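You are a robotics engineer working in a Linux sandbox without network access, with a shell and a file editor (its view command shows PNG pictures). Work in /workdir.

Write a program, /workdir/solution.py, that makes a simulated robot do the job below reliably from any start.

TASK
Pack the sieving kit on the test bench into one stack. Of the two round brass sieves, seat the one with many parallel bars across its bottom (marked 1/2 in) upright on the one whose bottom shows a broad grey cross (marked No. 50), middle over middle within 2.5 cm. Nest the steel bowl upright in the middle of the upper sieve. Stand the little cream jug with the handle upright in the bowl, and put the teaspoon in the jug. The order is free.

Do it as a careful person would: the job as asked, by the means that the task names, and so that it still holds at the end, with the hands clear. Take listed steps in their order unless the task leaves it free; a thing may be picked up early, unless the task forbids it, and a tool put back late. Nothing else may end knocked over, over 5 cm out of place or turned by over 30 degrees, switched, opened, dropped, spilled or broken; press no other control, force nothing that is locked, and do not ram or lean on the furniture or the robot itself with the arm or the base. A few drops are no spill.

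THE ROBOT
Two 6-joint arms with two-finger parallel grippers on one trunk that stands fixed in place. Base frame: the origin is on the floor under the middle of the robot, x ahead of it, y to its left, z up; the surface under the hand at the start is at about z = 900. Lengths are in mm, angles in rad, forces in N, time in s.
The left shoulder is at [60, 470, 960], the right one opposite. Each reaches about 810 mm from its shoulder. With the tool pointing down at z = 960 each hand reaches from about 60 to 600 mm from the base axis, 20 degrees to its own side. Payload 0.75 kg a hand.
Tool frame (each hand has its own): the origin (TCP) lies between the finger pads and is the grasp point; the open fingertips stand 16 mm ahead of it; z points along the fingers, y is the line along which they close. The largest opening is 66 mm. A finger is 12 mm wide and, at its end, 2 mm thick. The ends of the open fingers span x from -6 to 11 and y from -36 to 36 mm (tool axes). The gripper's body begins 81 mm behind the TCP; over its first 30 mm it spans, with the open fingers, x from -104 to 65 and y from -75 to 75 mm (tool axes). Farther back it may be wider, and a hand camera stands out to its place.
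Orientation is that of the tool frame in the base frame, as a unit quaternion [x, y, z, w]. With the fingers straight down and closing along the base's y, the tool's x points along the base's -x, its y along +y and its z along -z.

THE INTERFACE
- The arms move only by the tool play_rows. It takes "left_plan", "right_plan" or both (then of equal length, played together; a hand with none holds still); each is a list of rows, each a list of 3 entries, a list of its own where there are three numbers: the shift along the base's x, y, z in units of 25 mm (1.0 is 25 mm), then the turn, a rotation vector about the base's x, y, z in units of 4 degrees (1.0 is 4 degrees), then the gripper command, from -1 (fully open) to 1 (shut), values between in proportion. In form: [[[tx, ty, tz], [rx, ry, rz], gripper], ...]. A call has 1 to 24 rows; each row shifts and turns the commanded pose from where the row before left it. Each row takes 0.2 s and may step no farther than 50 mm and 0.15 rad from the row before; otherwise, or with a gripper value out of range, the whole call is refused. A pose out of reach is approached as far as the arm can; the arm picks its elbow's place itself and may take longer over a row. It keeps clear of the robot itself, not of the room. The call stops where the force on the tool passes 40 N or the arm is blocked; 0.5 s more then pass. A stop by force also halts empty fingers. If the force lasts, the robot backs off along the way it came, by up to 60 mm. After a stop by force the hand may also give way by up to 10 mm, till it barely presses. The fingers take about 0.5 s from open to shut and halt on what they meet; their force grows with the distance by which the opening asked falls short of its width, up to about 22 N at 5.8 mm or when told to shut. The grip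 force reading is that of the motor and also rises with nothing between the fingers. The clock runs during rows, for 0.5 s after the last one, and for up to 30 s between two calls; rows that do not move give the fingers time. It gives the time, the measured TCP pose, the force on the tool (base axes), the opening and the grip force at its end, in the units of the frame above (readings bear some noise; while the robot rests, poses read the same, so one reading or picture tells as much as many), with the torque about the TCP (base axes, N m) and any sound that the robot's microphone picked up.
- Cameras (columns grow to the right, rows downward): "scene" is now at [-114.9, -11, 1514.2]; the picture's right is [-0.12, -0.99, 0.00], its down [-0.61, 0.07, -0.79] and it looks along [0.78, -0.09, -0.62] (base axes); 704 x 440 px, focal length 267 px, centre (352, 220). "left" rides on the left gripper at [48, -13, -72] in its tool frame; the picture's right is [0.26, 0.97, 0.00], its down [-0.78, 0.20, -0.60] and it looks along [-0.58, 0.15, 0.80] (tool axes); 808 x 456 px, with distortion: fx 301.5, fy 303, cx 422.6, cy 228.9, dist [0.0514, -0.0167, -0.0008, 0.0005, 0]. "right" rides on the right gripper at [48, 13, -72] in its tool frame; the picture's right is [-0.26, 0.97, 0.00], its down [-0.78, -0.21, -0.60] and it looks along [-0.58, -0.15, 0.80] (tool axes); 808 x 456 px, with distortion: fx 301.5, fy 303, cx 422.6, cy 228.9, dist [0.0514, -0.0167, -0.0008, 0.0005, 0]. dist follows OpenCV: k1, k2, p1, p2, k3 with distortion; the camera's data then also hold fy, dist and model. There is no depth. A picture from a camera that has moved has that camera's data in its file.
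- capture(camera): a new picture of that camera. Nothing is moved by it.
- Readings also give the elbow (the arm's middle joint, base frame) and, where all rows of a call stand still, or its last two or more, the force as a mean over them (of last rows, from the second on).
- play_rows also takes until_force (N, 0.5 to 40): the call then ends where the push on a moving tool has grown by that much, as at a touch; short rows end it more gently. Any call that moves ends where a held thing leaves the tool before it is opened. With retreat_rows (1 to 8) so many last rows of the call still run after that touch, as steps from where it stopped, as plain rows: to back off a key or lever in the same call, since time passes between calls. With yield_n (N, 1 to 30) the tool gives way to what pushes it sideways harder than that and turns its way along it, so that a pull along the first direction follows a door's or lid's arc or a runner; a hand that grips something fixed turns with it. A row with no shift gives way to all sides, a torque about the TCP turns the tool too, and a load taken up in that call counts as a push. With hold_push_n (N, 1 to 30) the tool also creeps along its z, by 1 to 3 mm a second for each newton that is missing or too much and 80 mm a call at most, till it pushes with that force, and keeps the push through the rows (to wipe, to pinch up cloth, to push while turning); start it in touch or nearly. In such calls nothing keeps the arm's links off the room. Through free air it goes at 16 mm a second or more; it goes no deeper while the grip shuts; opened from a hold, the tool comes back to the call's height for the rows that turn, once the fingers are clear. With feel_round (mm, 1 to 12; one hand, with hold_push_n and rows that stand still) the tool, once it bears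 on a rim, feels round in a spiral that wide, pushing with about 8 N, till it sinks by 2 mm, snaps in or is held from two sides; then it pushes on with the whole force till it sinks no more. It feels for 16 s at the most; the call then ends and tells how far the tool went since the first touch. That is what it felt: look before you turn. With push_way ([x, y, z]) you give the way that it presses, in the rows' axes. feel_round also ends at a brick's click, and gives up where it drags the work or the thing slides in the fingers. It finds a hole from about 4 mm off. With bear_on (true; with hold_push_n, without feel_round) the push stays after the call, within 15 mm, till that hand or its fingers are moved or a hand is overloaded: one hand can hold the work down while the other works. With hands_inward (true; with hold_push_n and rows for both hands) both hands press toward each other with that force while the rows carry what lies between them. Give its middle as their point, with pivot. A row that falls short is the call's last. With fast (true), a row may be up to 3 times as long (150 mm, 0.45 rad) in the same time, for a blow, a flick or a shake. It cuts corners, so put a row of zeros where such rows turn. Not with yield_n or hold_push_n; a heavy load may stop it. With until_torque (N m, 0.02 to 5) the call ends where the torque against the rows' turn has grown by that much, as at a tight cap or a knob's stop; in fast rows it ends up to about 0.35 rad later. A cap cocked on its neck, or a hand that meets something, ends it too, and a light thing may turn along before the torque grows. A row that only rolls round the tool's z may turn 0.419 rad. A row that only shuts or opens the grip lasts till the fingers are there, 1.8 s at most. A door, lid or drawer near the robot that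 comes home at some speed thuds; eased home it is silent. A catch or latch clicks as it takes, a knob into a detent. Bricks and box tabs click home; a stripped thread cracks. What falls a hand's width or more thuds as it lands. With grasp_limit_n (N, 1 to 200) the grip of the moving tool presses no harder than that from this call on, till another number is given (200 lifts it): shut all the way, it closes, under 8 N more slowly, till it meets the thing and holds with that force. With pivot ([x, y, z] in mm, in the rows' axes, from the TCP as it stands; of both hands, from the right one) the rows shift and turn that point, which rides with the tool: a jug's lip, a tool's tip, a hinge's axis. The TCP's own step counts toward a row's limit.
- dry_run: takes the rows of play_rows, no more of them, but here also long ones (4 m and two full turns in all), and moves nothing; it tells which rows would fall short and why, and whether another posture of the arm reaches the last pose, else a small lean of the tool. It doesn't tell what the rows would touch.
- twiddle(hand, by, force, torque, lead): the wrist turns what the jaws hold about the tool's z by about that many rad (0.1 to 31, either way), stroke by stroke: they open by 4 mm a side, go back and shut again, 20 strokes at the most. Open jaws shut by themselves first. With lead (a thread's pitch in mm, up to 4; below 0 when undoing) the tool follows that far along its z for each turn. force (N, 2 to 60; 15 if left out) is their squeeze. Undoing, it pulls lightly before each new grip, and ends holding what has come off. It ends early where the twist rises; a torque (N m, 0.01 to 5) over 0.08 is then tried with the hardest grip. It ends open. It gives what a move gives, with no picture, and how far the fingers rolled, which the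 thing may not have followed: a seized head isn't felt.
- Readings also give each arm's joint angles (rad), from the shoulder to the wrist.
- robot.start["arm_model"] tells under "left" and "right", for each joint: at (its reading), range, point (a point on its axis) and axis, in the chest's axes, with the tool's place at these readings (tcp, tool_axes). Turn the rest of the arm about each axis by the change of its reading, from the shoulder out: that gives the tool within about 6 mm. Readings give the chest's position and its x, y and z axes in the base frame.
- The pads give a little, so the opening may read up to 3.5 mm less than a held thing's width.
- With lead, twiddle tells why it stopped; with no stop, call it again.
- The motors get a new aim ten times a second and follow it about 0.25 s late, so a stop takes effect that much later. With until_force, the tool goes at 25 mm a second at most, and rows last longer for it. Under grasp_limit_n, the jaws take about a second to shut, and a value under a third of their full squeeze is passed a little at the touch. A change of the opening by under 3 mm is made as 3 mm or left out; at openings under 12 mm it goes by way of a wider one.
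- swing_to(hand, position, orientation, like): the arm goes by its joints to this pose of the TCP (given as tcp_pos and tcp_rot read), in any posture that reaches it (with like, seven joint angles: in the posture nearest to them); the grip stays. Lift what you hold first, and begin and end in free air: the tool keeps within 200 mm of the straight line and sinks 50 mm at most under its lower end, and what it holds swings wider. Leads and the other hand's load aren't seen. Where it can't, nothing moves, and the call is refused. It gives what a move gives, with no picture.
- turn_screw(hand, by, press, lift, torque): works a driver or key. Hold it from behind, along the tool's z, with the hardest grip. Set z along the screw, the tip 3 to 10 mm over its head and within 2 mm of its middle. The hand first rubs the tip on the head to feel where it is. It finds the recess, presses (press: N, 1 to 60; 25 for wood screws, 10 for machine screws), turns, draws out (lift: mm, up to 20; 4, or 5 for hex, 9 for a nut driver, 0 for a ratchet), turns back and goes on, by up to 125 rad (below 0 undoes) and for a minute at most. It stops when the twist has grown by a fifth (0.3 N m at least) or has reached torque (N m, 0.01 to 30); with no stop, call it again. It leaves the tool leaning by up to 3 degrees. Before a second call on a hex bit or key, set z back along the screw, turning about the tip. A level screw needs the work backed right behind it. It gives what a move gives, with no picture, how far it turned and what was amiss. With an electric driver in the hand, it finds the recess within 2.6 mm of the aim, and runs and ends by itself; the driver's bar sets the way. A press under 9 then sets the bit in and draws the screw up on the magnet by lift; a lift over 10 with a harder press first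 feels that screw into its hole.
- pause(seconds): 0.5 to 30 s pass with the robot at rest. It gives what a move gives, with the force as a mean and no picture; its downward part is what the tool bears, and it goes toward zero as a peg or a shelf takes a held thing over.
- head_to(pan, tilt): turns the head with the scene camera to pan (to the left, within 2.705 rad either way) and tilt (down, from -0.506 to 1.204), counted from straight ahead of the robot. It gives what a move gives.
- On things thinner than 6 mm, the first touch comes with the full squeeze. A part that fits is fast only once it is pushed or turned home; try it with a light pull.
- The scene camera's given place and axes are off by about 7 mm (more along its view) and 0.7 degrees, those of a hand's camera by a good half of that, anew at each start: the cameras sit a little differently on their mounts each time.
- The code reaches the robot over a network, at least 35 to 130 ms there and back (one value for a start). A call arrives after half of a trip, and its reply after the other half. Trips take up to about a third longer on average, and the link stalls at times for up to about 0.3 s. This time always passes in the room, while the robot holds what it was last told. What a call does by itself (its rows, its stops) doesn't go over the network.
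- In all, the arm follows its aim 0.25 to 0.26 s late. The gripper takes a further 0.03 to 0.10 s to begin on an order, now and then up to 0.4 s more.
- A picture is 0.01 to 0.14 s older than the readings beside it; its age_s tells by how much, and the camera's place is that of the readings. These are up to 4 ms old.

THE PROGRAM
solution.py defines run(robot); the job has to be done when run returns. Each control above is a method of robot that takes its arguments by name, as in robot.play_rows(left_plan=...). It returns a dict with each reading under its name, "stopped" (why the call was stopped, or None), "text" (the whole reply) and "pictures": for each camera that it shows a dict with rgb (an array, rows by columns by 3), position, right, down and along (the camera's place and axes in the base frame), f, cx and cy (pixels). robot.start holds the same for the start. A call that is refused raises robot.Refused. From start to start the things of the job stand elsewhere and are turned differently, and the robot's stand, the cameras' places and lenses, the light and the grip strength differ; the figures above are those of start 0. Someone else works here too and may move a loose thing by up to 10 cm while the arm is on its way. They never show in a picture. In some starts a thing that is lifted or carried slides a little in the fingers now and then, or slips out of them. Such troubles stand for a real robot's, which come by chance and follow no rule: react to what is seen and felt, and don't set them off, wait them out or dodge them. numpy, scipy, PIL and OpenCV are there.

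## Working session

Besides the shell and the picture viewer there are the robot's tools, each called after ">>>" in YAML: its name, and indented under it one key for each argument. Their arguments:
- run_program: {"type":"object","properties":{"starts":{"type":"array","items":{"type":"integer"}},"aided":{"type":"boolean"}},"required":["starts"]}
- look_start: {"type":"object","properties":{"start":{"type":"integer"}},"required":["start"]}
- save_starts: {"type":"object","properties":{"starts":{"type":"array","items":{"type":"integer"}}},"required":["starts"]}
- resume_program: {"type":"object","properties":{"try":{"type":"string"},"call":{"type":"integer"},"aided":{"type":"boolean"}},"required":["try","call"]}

Start 0 reads:
time: 0.0
left_tcp_pos: [279.5, 80.2, 1160.7]
left_tcp_rot: [0.0, 1.0, 0.004, -0.002]
left_contact_force: [1.2, -0.6, 1.9]
left_ft_torque: [0.06, 0.03, 0.03]
left_finger_gap: 66.0
left_grasp_force: 0.0
left_joint angles: [1.058, 0.531, 0.0, 0.433, 0.0, 2.189, 1.058]
left_elbow: [160.1, 293.1, 1189.0]
right_tcp_pos: [294.9, -197.1, 1162.4]
right_tcp_rot: [-0.002, 1.0, -0.003, -0.003]
right_contact_force: [0.4, 0.1, 0.3]
right_ft_torque: [-0.01, 0.0, -0.01]
right_finger_gap: 66.0
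right_grasp_force: 0.2
right_joint angles: [0.86, 0.077, 0.0, 1.127, 0.0, 1.948, 0.857]
right_elbow: [114.1, -408.0, 1254.9]
chest position: [0.1, 0.1, 960.0]
chest axes: [[1.0, 0.0, 0.0], [0.0, 1.0, 0.0], [0.0, 0.0, 1.0]]
head pan, tilt: [-0.119, 0.663]
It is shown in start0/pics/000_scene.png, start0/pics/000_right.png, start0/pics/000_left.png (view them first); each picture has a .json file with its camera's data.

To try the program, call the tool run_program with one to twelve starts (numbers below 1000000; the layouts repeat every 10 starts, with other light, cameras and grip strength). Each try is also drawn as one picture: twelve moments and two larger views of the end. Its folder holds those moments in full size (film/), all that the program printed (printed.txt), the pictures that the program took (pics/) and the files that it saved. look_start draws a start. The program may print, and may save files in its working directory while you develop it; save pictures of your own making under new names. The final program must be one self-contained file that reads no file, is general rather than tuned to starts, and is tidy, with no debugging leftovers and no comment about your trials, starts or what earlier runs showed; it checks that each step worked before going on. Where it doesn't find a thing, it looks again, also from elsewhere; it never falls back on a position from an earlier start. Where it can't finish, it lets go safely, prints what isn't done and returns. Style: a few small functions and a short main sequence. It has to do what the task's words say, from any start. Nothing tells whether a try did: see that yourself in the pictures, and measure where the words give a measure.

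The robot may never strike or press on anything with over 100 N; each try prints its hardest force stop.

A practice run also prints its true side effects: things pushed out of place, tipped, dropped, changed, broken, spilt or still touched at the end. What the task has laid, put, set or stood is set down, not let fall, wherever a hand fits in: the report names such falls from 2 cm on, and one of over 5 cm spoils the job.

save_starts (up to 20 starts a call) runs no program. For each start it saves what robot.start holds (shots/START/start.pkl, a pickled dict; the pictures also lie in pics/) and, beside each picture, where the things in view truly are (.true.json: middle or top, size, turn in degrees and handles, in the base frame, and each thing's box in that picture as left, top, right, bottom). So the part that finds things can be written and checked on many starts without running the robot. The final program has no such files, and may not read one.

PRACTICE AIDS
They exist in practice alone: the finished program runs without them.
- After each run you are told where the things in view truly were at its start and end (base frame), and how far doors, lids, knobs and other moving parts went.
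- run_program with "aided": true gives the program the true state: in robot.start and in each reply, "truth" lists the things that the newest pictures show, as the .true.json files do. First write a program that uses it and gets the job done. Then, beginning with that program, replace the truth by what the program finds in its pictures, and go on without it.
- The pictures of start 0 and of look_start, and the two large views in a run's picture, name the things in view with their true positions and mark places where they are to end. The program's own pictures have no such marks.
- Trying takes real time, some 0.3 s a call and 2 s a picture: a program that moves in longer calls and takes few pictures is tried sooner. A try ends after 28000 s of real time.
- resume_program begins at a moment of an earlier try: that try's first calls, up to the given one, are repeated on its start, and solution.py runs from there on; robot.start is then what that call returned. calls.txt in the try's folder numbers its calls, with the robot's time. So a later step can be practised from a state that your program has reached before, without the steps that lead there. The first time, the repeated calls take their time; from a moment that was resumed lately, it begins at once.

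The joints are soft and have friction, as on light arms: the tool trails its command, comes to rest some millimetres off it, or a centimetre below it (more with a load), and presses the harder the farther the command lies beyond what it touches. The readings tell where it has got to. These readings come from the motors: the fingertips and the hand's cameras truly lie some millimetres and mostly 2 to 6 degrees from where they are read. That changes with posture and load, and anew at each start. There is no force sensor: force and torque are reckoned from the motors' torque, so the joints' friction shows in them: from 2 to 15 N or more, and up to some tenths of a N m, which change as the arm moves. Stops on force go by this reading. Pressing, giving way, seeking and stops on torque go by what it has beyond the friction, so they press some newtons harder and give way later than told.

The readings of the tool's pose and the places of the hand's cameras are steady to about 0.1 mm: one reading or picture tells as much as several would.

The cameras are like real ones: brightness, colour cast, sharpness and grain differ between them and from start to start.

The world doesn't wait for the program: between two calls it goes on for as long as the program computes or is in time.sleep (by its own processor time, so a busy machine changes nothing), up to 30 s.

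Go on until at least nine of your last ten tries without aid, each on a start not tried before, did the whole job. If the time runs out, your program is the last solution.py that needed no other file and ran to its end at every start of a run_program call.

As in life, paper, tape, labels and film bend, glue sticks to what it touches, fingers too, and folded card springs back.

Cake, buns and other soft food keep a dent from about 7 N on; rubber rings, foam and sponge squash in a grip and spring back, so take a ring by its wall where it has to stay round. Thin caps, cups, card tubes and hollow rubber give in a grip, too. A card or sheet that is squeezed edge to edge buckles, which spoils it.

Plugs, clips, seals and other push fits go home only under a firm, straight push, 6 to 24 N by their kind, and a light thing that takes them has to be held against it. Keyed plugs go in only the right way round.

```bash
cd /workdir; ls -laR . | head -50; cat start0/pics/*.json; nproc; free -g; python3 -c "import cv2, scipy, numpy, sys; print(cv2.__version__, scipy.__version__, numpy.__version__, sys.version)"; pip list 2>/dev/null
```

```text
.:
total 16
drwxr-xr-x  4 agent agent 4096 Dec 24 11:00 .
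drwxr-xr-x 22 root  root  4096 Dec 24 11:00 ..
drwxr-xr-x  2 agent agent 4096 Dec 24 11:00 pics
drwxr-xr-x  3 agent agent 4096 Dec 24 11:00 start0

./pics:
total 8
drwxr-xr-x 2 agent agent 4096 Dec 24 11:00 .
drwxr-xr-x 4 agent agent 4096 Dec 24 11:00 ..

./start0:
total 12
drwxr-xr-x 3 agent agent 4096 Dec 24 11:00 .
drwxr-xr-x 4 agent agent 4096 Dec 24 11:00 ..
drwxr-xr-x 2 agent agent 4096 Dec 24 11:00 pics

./start0/pics:
total 1516
drwxr-xr-x 2 agent agent   4096 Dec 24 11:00 .
drwxr-xr-x 3 agent agent   4096 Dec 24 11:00 ..
-rw-r--r-- 1 agent agent    273 Jan  1  1970 000_left.json
-rw-r--r-- 1 agent agent 577452 Jan  1  1970 000_left.png
-rw-r--r-- 1 agent agent    278 Jan  1  1970 000_right.json
-rw-r--r-- 1 agent agent 496032 Jan  1  1970 000_right.png
-rw-r--r-- 1 agent agent    196 Jan  1  1970 000_scene.json
-rw-r--r-- 1 agent agent 453375 Jan  1  1970 000_scene.png
{"position": [230.9, 66.8, 1231.8], "right": [-0.2558, 0.9667, 0.008], "down": [0.7773, 0.2008, 0.5962], "along": [0.5747, 0.1586, -0.8028], "f": 301.5, "cx": 422.6, "cy": 228.9, "fy": 303.0, "dist": [0.0514, -0.0167, -0.0008, 0.0005, 0], "model": "radial", "age_s": 0.112}{"position": [246.4, -184.3, 1235.6], "right": [0.2529, 0.9674, -0.0087], "down": [0.7799, -0.1986, 0.5936], "along": [0.5725, -0.1569, -0.8048], "f": 301.5, "cx": 422.6, "cy": 228.9, "fy": 303.0, "dist": [0.0514, -0.0167, -0.0008, 0.0005, 0], "model": "radial", "age_s": 0.112}{"position": [-114.9, -11.0, 1514.2], "right": [-0.1179, -0.993, 0.0], "down": [-0.6111, 0.0726, -0.7882], "along": [0.7827, -0.093, -0.6154], "f": 267.2, "cx": 352.0, "cy": 220.0, "age_s": 0.116}2
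               total        used        free      shared  buff/cache   available
Mem:               3           0           3           0           0           3
Swap:              0           0           0
4.12.0 1.16.1 2.3.5 3.13.15 (main, Aug  5 2026, 12:25:43) [GCC 15.3.0]
```

View /workdir/start0/pics/000_scene.png

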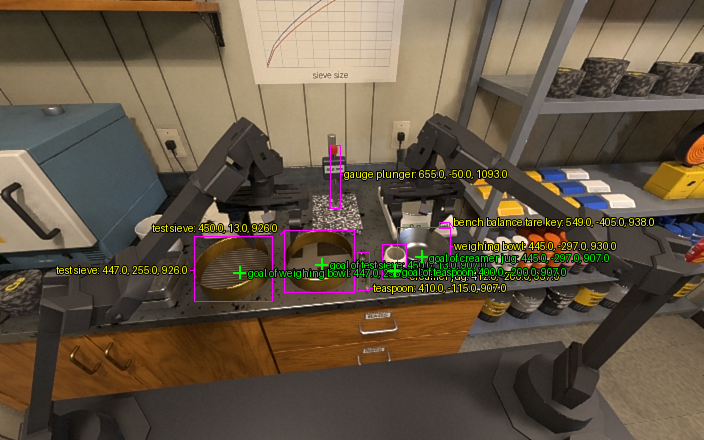

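View /workdir/start0/pics/000_right.png

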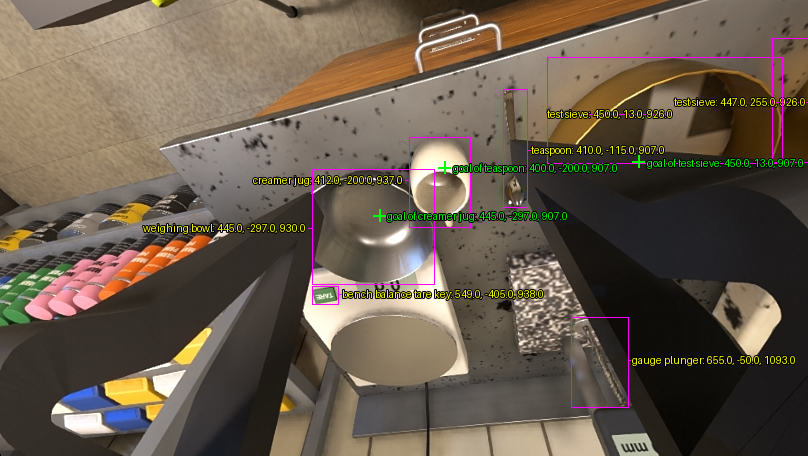

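View /workdir/start0/pics/000_left.png

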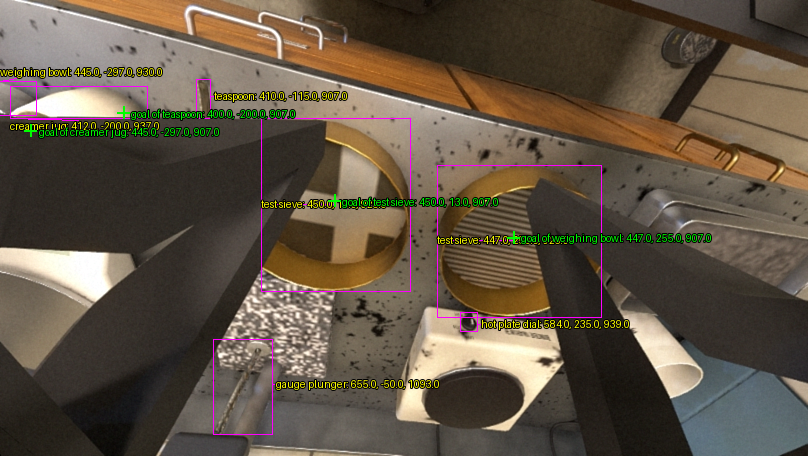

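>>> save_starts:
  starts: [0,1,2,3,4,5,6,7,8,9,10,11,12,13,14,15,16,17,18,19]

```text
shots/0: start.pkl, pics/000_scene.true.json, pics/000_right.true.json, pics/000_left.true.json
shots/1: start.pkl, pics/000_scene.true.json, pics/000_right.true.json, pics/000_left.true.json
shots/2: start.pkl, pics/000_scene.true.json, pics/000_right.true.json, pics/000_left.true.json
shots/3: start.pkl, pics/000_scene.true.json, pics/000_right.true.json, pics/000_left.true.json
shots/4: start.pkl, pics/000_scene.true.json, pics/000_right.true.json, pics/000_left.true.json
shots/5: start.pkl, pics/000_scene.true.json, pics/000_right.true.json, pics/000_left.true.json
shots/6: start.pkl, pics/000_scene.true.json, pics/000_right.true.json, pics/000_left.true.json
shots/7: start.pkl, pics/000_scene.true.json, pics/000_right.true.json, pics/000_left.true.json
shots/8: start.pkl, pics/000_scene.true.json, pics/000_right.true.json, pics/000_left.true.json
shots/9: start.pkl, pics/000_scene.true.json, pics/000_right.true.json, pics/000_left.true.json
shots/10: start.pkl, pics/000_scene.true.json, pics/000_right.true.json, pics/000_left.true.json
shots/11: start.pkl, pics/000_scene.true.json, pics/000_right.true.json, pics/000_left.true.json
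shots/12: start.pkl, pics/000_scene.true.json, pics/000_right.true.json, pics/000_left.true.json
shots/13: start.pkl, pics/000_scene.true.json, pics/000_right.true.json, pics/000_left.true.json
shots/14: start.pkl, pics/000_scene.true.json, pics/000_right.true.json, pics/000_left.true.json
shots/15: start.pkl, pics/000_scene.true.json, pics/000_right.true.json, pics/000_left.true.json
shots/16: start.pkl, pics/000_scene.true.json, pics/000_right.true.json, pics/000_left.true.json
shots/17: start.pkl, pics/000_scene.true.json, pics/000_right.true.json, pics/000_left.true.json
shots/18: start.pkl, pics/000_scene.true.json, pics/000_right.true.json, pics/000_left.true.json
shots/19: start.pkl, pics/000_scene.true.json, pics/000_right.true.json, pics/000_left.true.json
```

```bash
cd /workdir; ls shots/0 shots/0/pics; cat shots/0/pics/000_scene.true.json; echo; python3 -c "
import pickle,pprint
d=pickle.load(open('shots/0/start.pkl','rb'))
for k,v in d.items():
    if k=='pictures':
        for c,p in v.items(): print(c,{a:(b if a!='rgb' else b.shape) for a,b in p.items()})
    else: print(k, v)
"
```

```text
shots/0:
pics
start.pkl

shots/0/pics:
000_left.json
000_left.png
000_left.true.json
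000_right.json
000_right.png
000_right.true.json
000_scene.json
000_scene.png
000_scene.true.json
{"time_s": 0.0, "things": [{"name": "test sieve", "centre": [447.0, 255.0, 926.0], "size": [200.0, 200.0, 52.0], "yaw": 179.0, "tilt": 0, "foot_top_z": [900.0, 952.0], "box": [194, 236, 272, 301]}, {"name": "test sieve", "centre": [450.0, 13.0, 926.0], "size": [200.0, 200.0, 52.0], "yaw": 0.0, "tilt": 0, "foot_top_z": [900.0, 952.0], "box": [284, 230, 354, 292]}, {"name": "weighing bowl", "centre": [445.0, -297.0, 930.0], "size": [156.0, 152.0, 61.0], "yaw": 0.0, "tilt": 0, "foot_top_z": [900.0, 961.0], "box": [397, 227, 450, 270]}, {"name": "creamer jug", "centre": [412.0, -200.0, 937.0], "size": [90.0, 63.0, 75.0], "yaw": 0.0, "tilt": 0, "foot_top_z": [900.0, 975.0], "box": [382, 244, 406, 279]}, {"name": "teaspoon", "centre": [410.0, -115.0, 907.0], "size": [140.0, 29.0, 14.0], "yaw": 0.0, "tilt": 0, "foot_top_z": [900.0, 914.0], "handles": [[391.0, -115.0, 907.0]], "box": [357, 252, 369, 290]}, {"name": "gauge plunger", "centre": [655.0, -50.0, 1093.0], "handles": [[655.0, -50.0, 1176.0]], "moves": "slides", "axis": [0.0, 0.0, 1.0], "now": -0.0, "shut_open": [0.0, 75.0], "box": [330, 145, 340, 208]}, {"name": "bench balance tare key", "centre": [549.0, -405.0, 938.0], "handles": [[548.0, -405.0, 941.0]], "moves": "slides", "axis": [0.42, 0.0, -0.91], "now": -0.0, "shut_open": [0.0, 3.0], "box": [439, 222, 449, 228]}, {"name": "hot plate dial", "centre": [584.0, 235.0, 939.0], "handles": [[579.0, 235.0, 939.0]], "moves": "turns", "axis": [1.0, 0.0, 0.0], "pivot": [590.0, 235.0, 939.0], "now": 0.0, "shut_open": [0.0, 140.0]}]}
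stopped None
text time: 0.0
left_tcp_pos: [279.5, 80.2, 1160.7]
left_tcp_rot: [0.0, 1.0, 0.004, -0.002]
left_contact_force: [1.2, -0.6, 1.9]
left_ft_torque: [0.06, 0.03, 0.03]
left_finger_gap: 66.0
left_grasp_force: 0.0
left_joint angles: [1.058, 0.531, 0.0, 0.433, 0.0, 2.189, 1.058]
left_elbow: [160.1, 293.1, 1189.0]
right_tcp_pos: [294.9, -197.1, 1162.4]
right_tcp_rot: [-0.002, 1.0, -0.003, -0.003]
right_contact_force: [0.4, 0.1, 0.3]
right_ft_torque: [-0.01, 0.0, -0.01]
right_finger_gap: 66.0
right_grasp_force: 0.2
right_joint angles: [0.86, 0.077, 0.0, 1.127, 0.0, 1.948, 0.857]
right_elbow: [114.1, -408.0, 1254.9]
chest position: [0.1, 0.1, 960.0]
chest axes: [[1.0, 0.0, 0.0], [0.0, 1.0, 0.0], [0.0, 0.0, 1.0]]
head pan, tilt: [-0.119, 0.663]
time 0.0
left_tcp_pos [279.5, 80.2, 1160.7]
left_tcp_rot [0.0, 1.0, 0.004, -0.002]
left_contact_force [1.2, -0.6, 1.9]
left_ft_torque [0.06, 0.03, 0.03]
left_finger_gap 66.0
left_grasp_force 0.0
left_joint angles [1.058, 0.531, 0.0, 0.433, 0.0, 2.189, 1.058]
left_elbow [160.1, 293.1, 1189.0]
right_tcp_pos [294.9, -197.1, 1162.4]
right_tcp_rot [-0.002, 1.0, -0.003, -0.003]
right_contact_force [0.4, 0.1, 0.3]
right_ft_torque [-0.01, 0.0, -0.01]
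right_finger_gap 66.0
right_grasp_force 0.2
right_joint angles [0.86, 0.077, 0.0, 1.127, 0.0, 1.948, 0.857]
right_elbow [114.1, -408.0, 1254.9]
chest position [0.1, 0.1, 960.0]
chest axes [[1.0, 0.0, 0.0], [0.0, 1.0, 0.0], [0.0, 0.0, 1.0]]
head pan, tilt [-0.119, 0.663]
scene {'position': array([-114.9,  -11. , 1514.2]), 'right': array([-0.1179, -0.993 ,  0.    ]), 'down': array([-0.6111,  0.0726, -0.7882]), 'along': array([ 0.7827, -0.093 , -0.6154]), 'f': 267.2, 'cx': 352.0, 'cy': 220.0, 'age_s': 0.116, 'rgb': (440, 704, 3)}
right {'position': array([ 246.4, -184.3, 1235.6]), 'right': array([ 0.2529,  0.9674, -0.0087]), 'down': array([ 0.7799, -0.1986,  0.5936]), 'along': array([ 0.5725, -0.1569, -0.8048]), 'f': 301.5, 'cx': 422.6, 'cy': 228.9, 'fy': 303.0, 'dist': array([ 0.0514, -0.0167, -0.0008,  0.0005,  0.    ]), 'model': 'radial', 'age_s': 0.112, 'rgb': (456, 808, 3)}
left {'position': array([ 230.9,   66.8, 1231.8]), 'right': array([-0.2558,  0.9667,  0.008 ]), 'down': array([0.7773, 0.2008, 0.5962]), 'along': array([ 0.5747,  0.1586, -0.8028]), 'f': 301.5, 'cx': 422.6, 'cy': 228.9, 'fy': 303.0, 'dist': array([ 0.0514, -0.0167, -0.0008,  0.0005,  0.    ]), 'model': 'radial', 'age_s': 0.112, 'rgb': (456, 808, 3)}
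arm_model {'left': {'at': [1.05854, 0.52971, 0.0, 0.43249, -0.00087, 2.18777, 1.05715], 'range': [[-3.05433, 3.05433], [-1.81514, 1.22173], [0.0, 0.0], [0.03491, 3.10669], [-3.05433, 3.05433], [-1.8326, 2.19911], [-3.05433, 3.05433]], 'point': [[60.0, 470.0, -48.1], [60.0, 470.0, 0.0], [60.0, 470.0, 0.0], [159.5, 293.1, 228.8], [239.9, 150.1, 343.1], [280.2, 78.5, 400.3], [279.8, 79.3, 295.6]], 'axis': [[0.0, 0.0, -1.0], [0.8716, 0.4902, 0.0], [0.0, 0.0, 0.0], [0.8716, 0.4902, 0.0], [-0.4022, 0.7151, -0.5717], [0.8714, 0.4906, 0.0006], [0.0036, -0.0076, 1.0]], 'slides': [False, False, False, False, False, False, False], 'tcp': [279.5, 80.1, 200.6], 'tool_axes': [[-1.0, 0.0001, 0.0028], [0.0001, 1.0, 0.0076], [-0.0028, 0.0076, -1.0]]}, 'right': {'at': [0.86027, 0.07627, 0.0, 1.12766, 0.00035, 1.94814, 0.85626], 'range': [[-3.05433, 3.05433], [-1.81514, 1.22173], [0.0, 0.0], [0.03491, 3.10669], [-3.05433, 3.05433], [-1.8326, 2.19911], [-3.05433, 3.05433]], 'point': [[60.0, -470.0, -48.0], [60.0, -470.0, 0.0], [60.0, -470.0, 0.0], [113.6, -407.7, 294.6], [235.4, -266.2, 366.3], [296.3, -195.4, 402.2], [295.5, -196.2, 297.5]], 'axis': [[0.0, 0.0, 1.0], [-0.758, 0.6522, 0.0], [0.0, 0.0, 0.0], [-0.758, 0.6522, 0.0], [0.6088, 0.7076, 0.3588], [-0.7581, 0.6521, 0.0004], [-0.007, -0.0076, -0.9999]], 'slides': [False, False, False, False, False, False, False], 'tcp': [294.9, -196.9, 202.5], 'tool_axes': [[-1.0, -0.0034, 0.0062], [-0.0034, 1.0, -0.0076], [-0.0062, -0.0076, -1.0]]}}
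```

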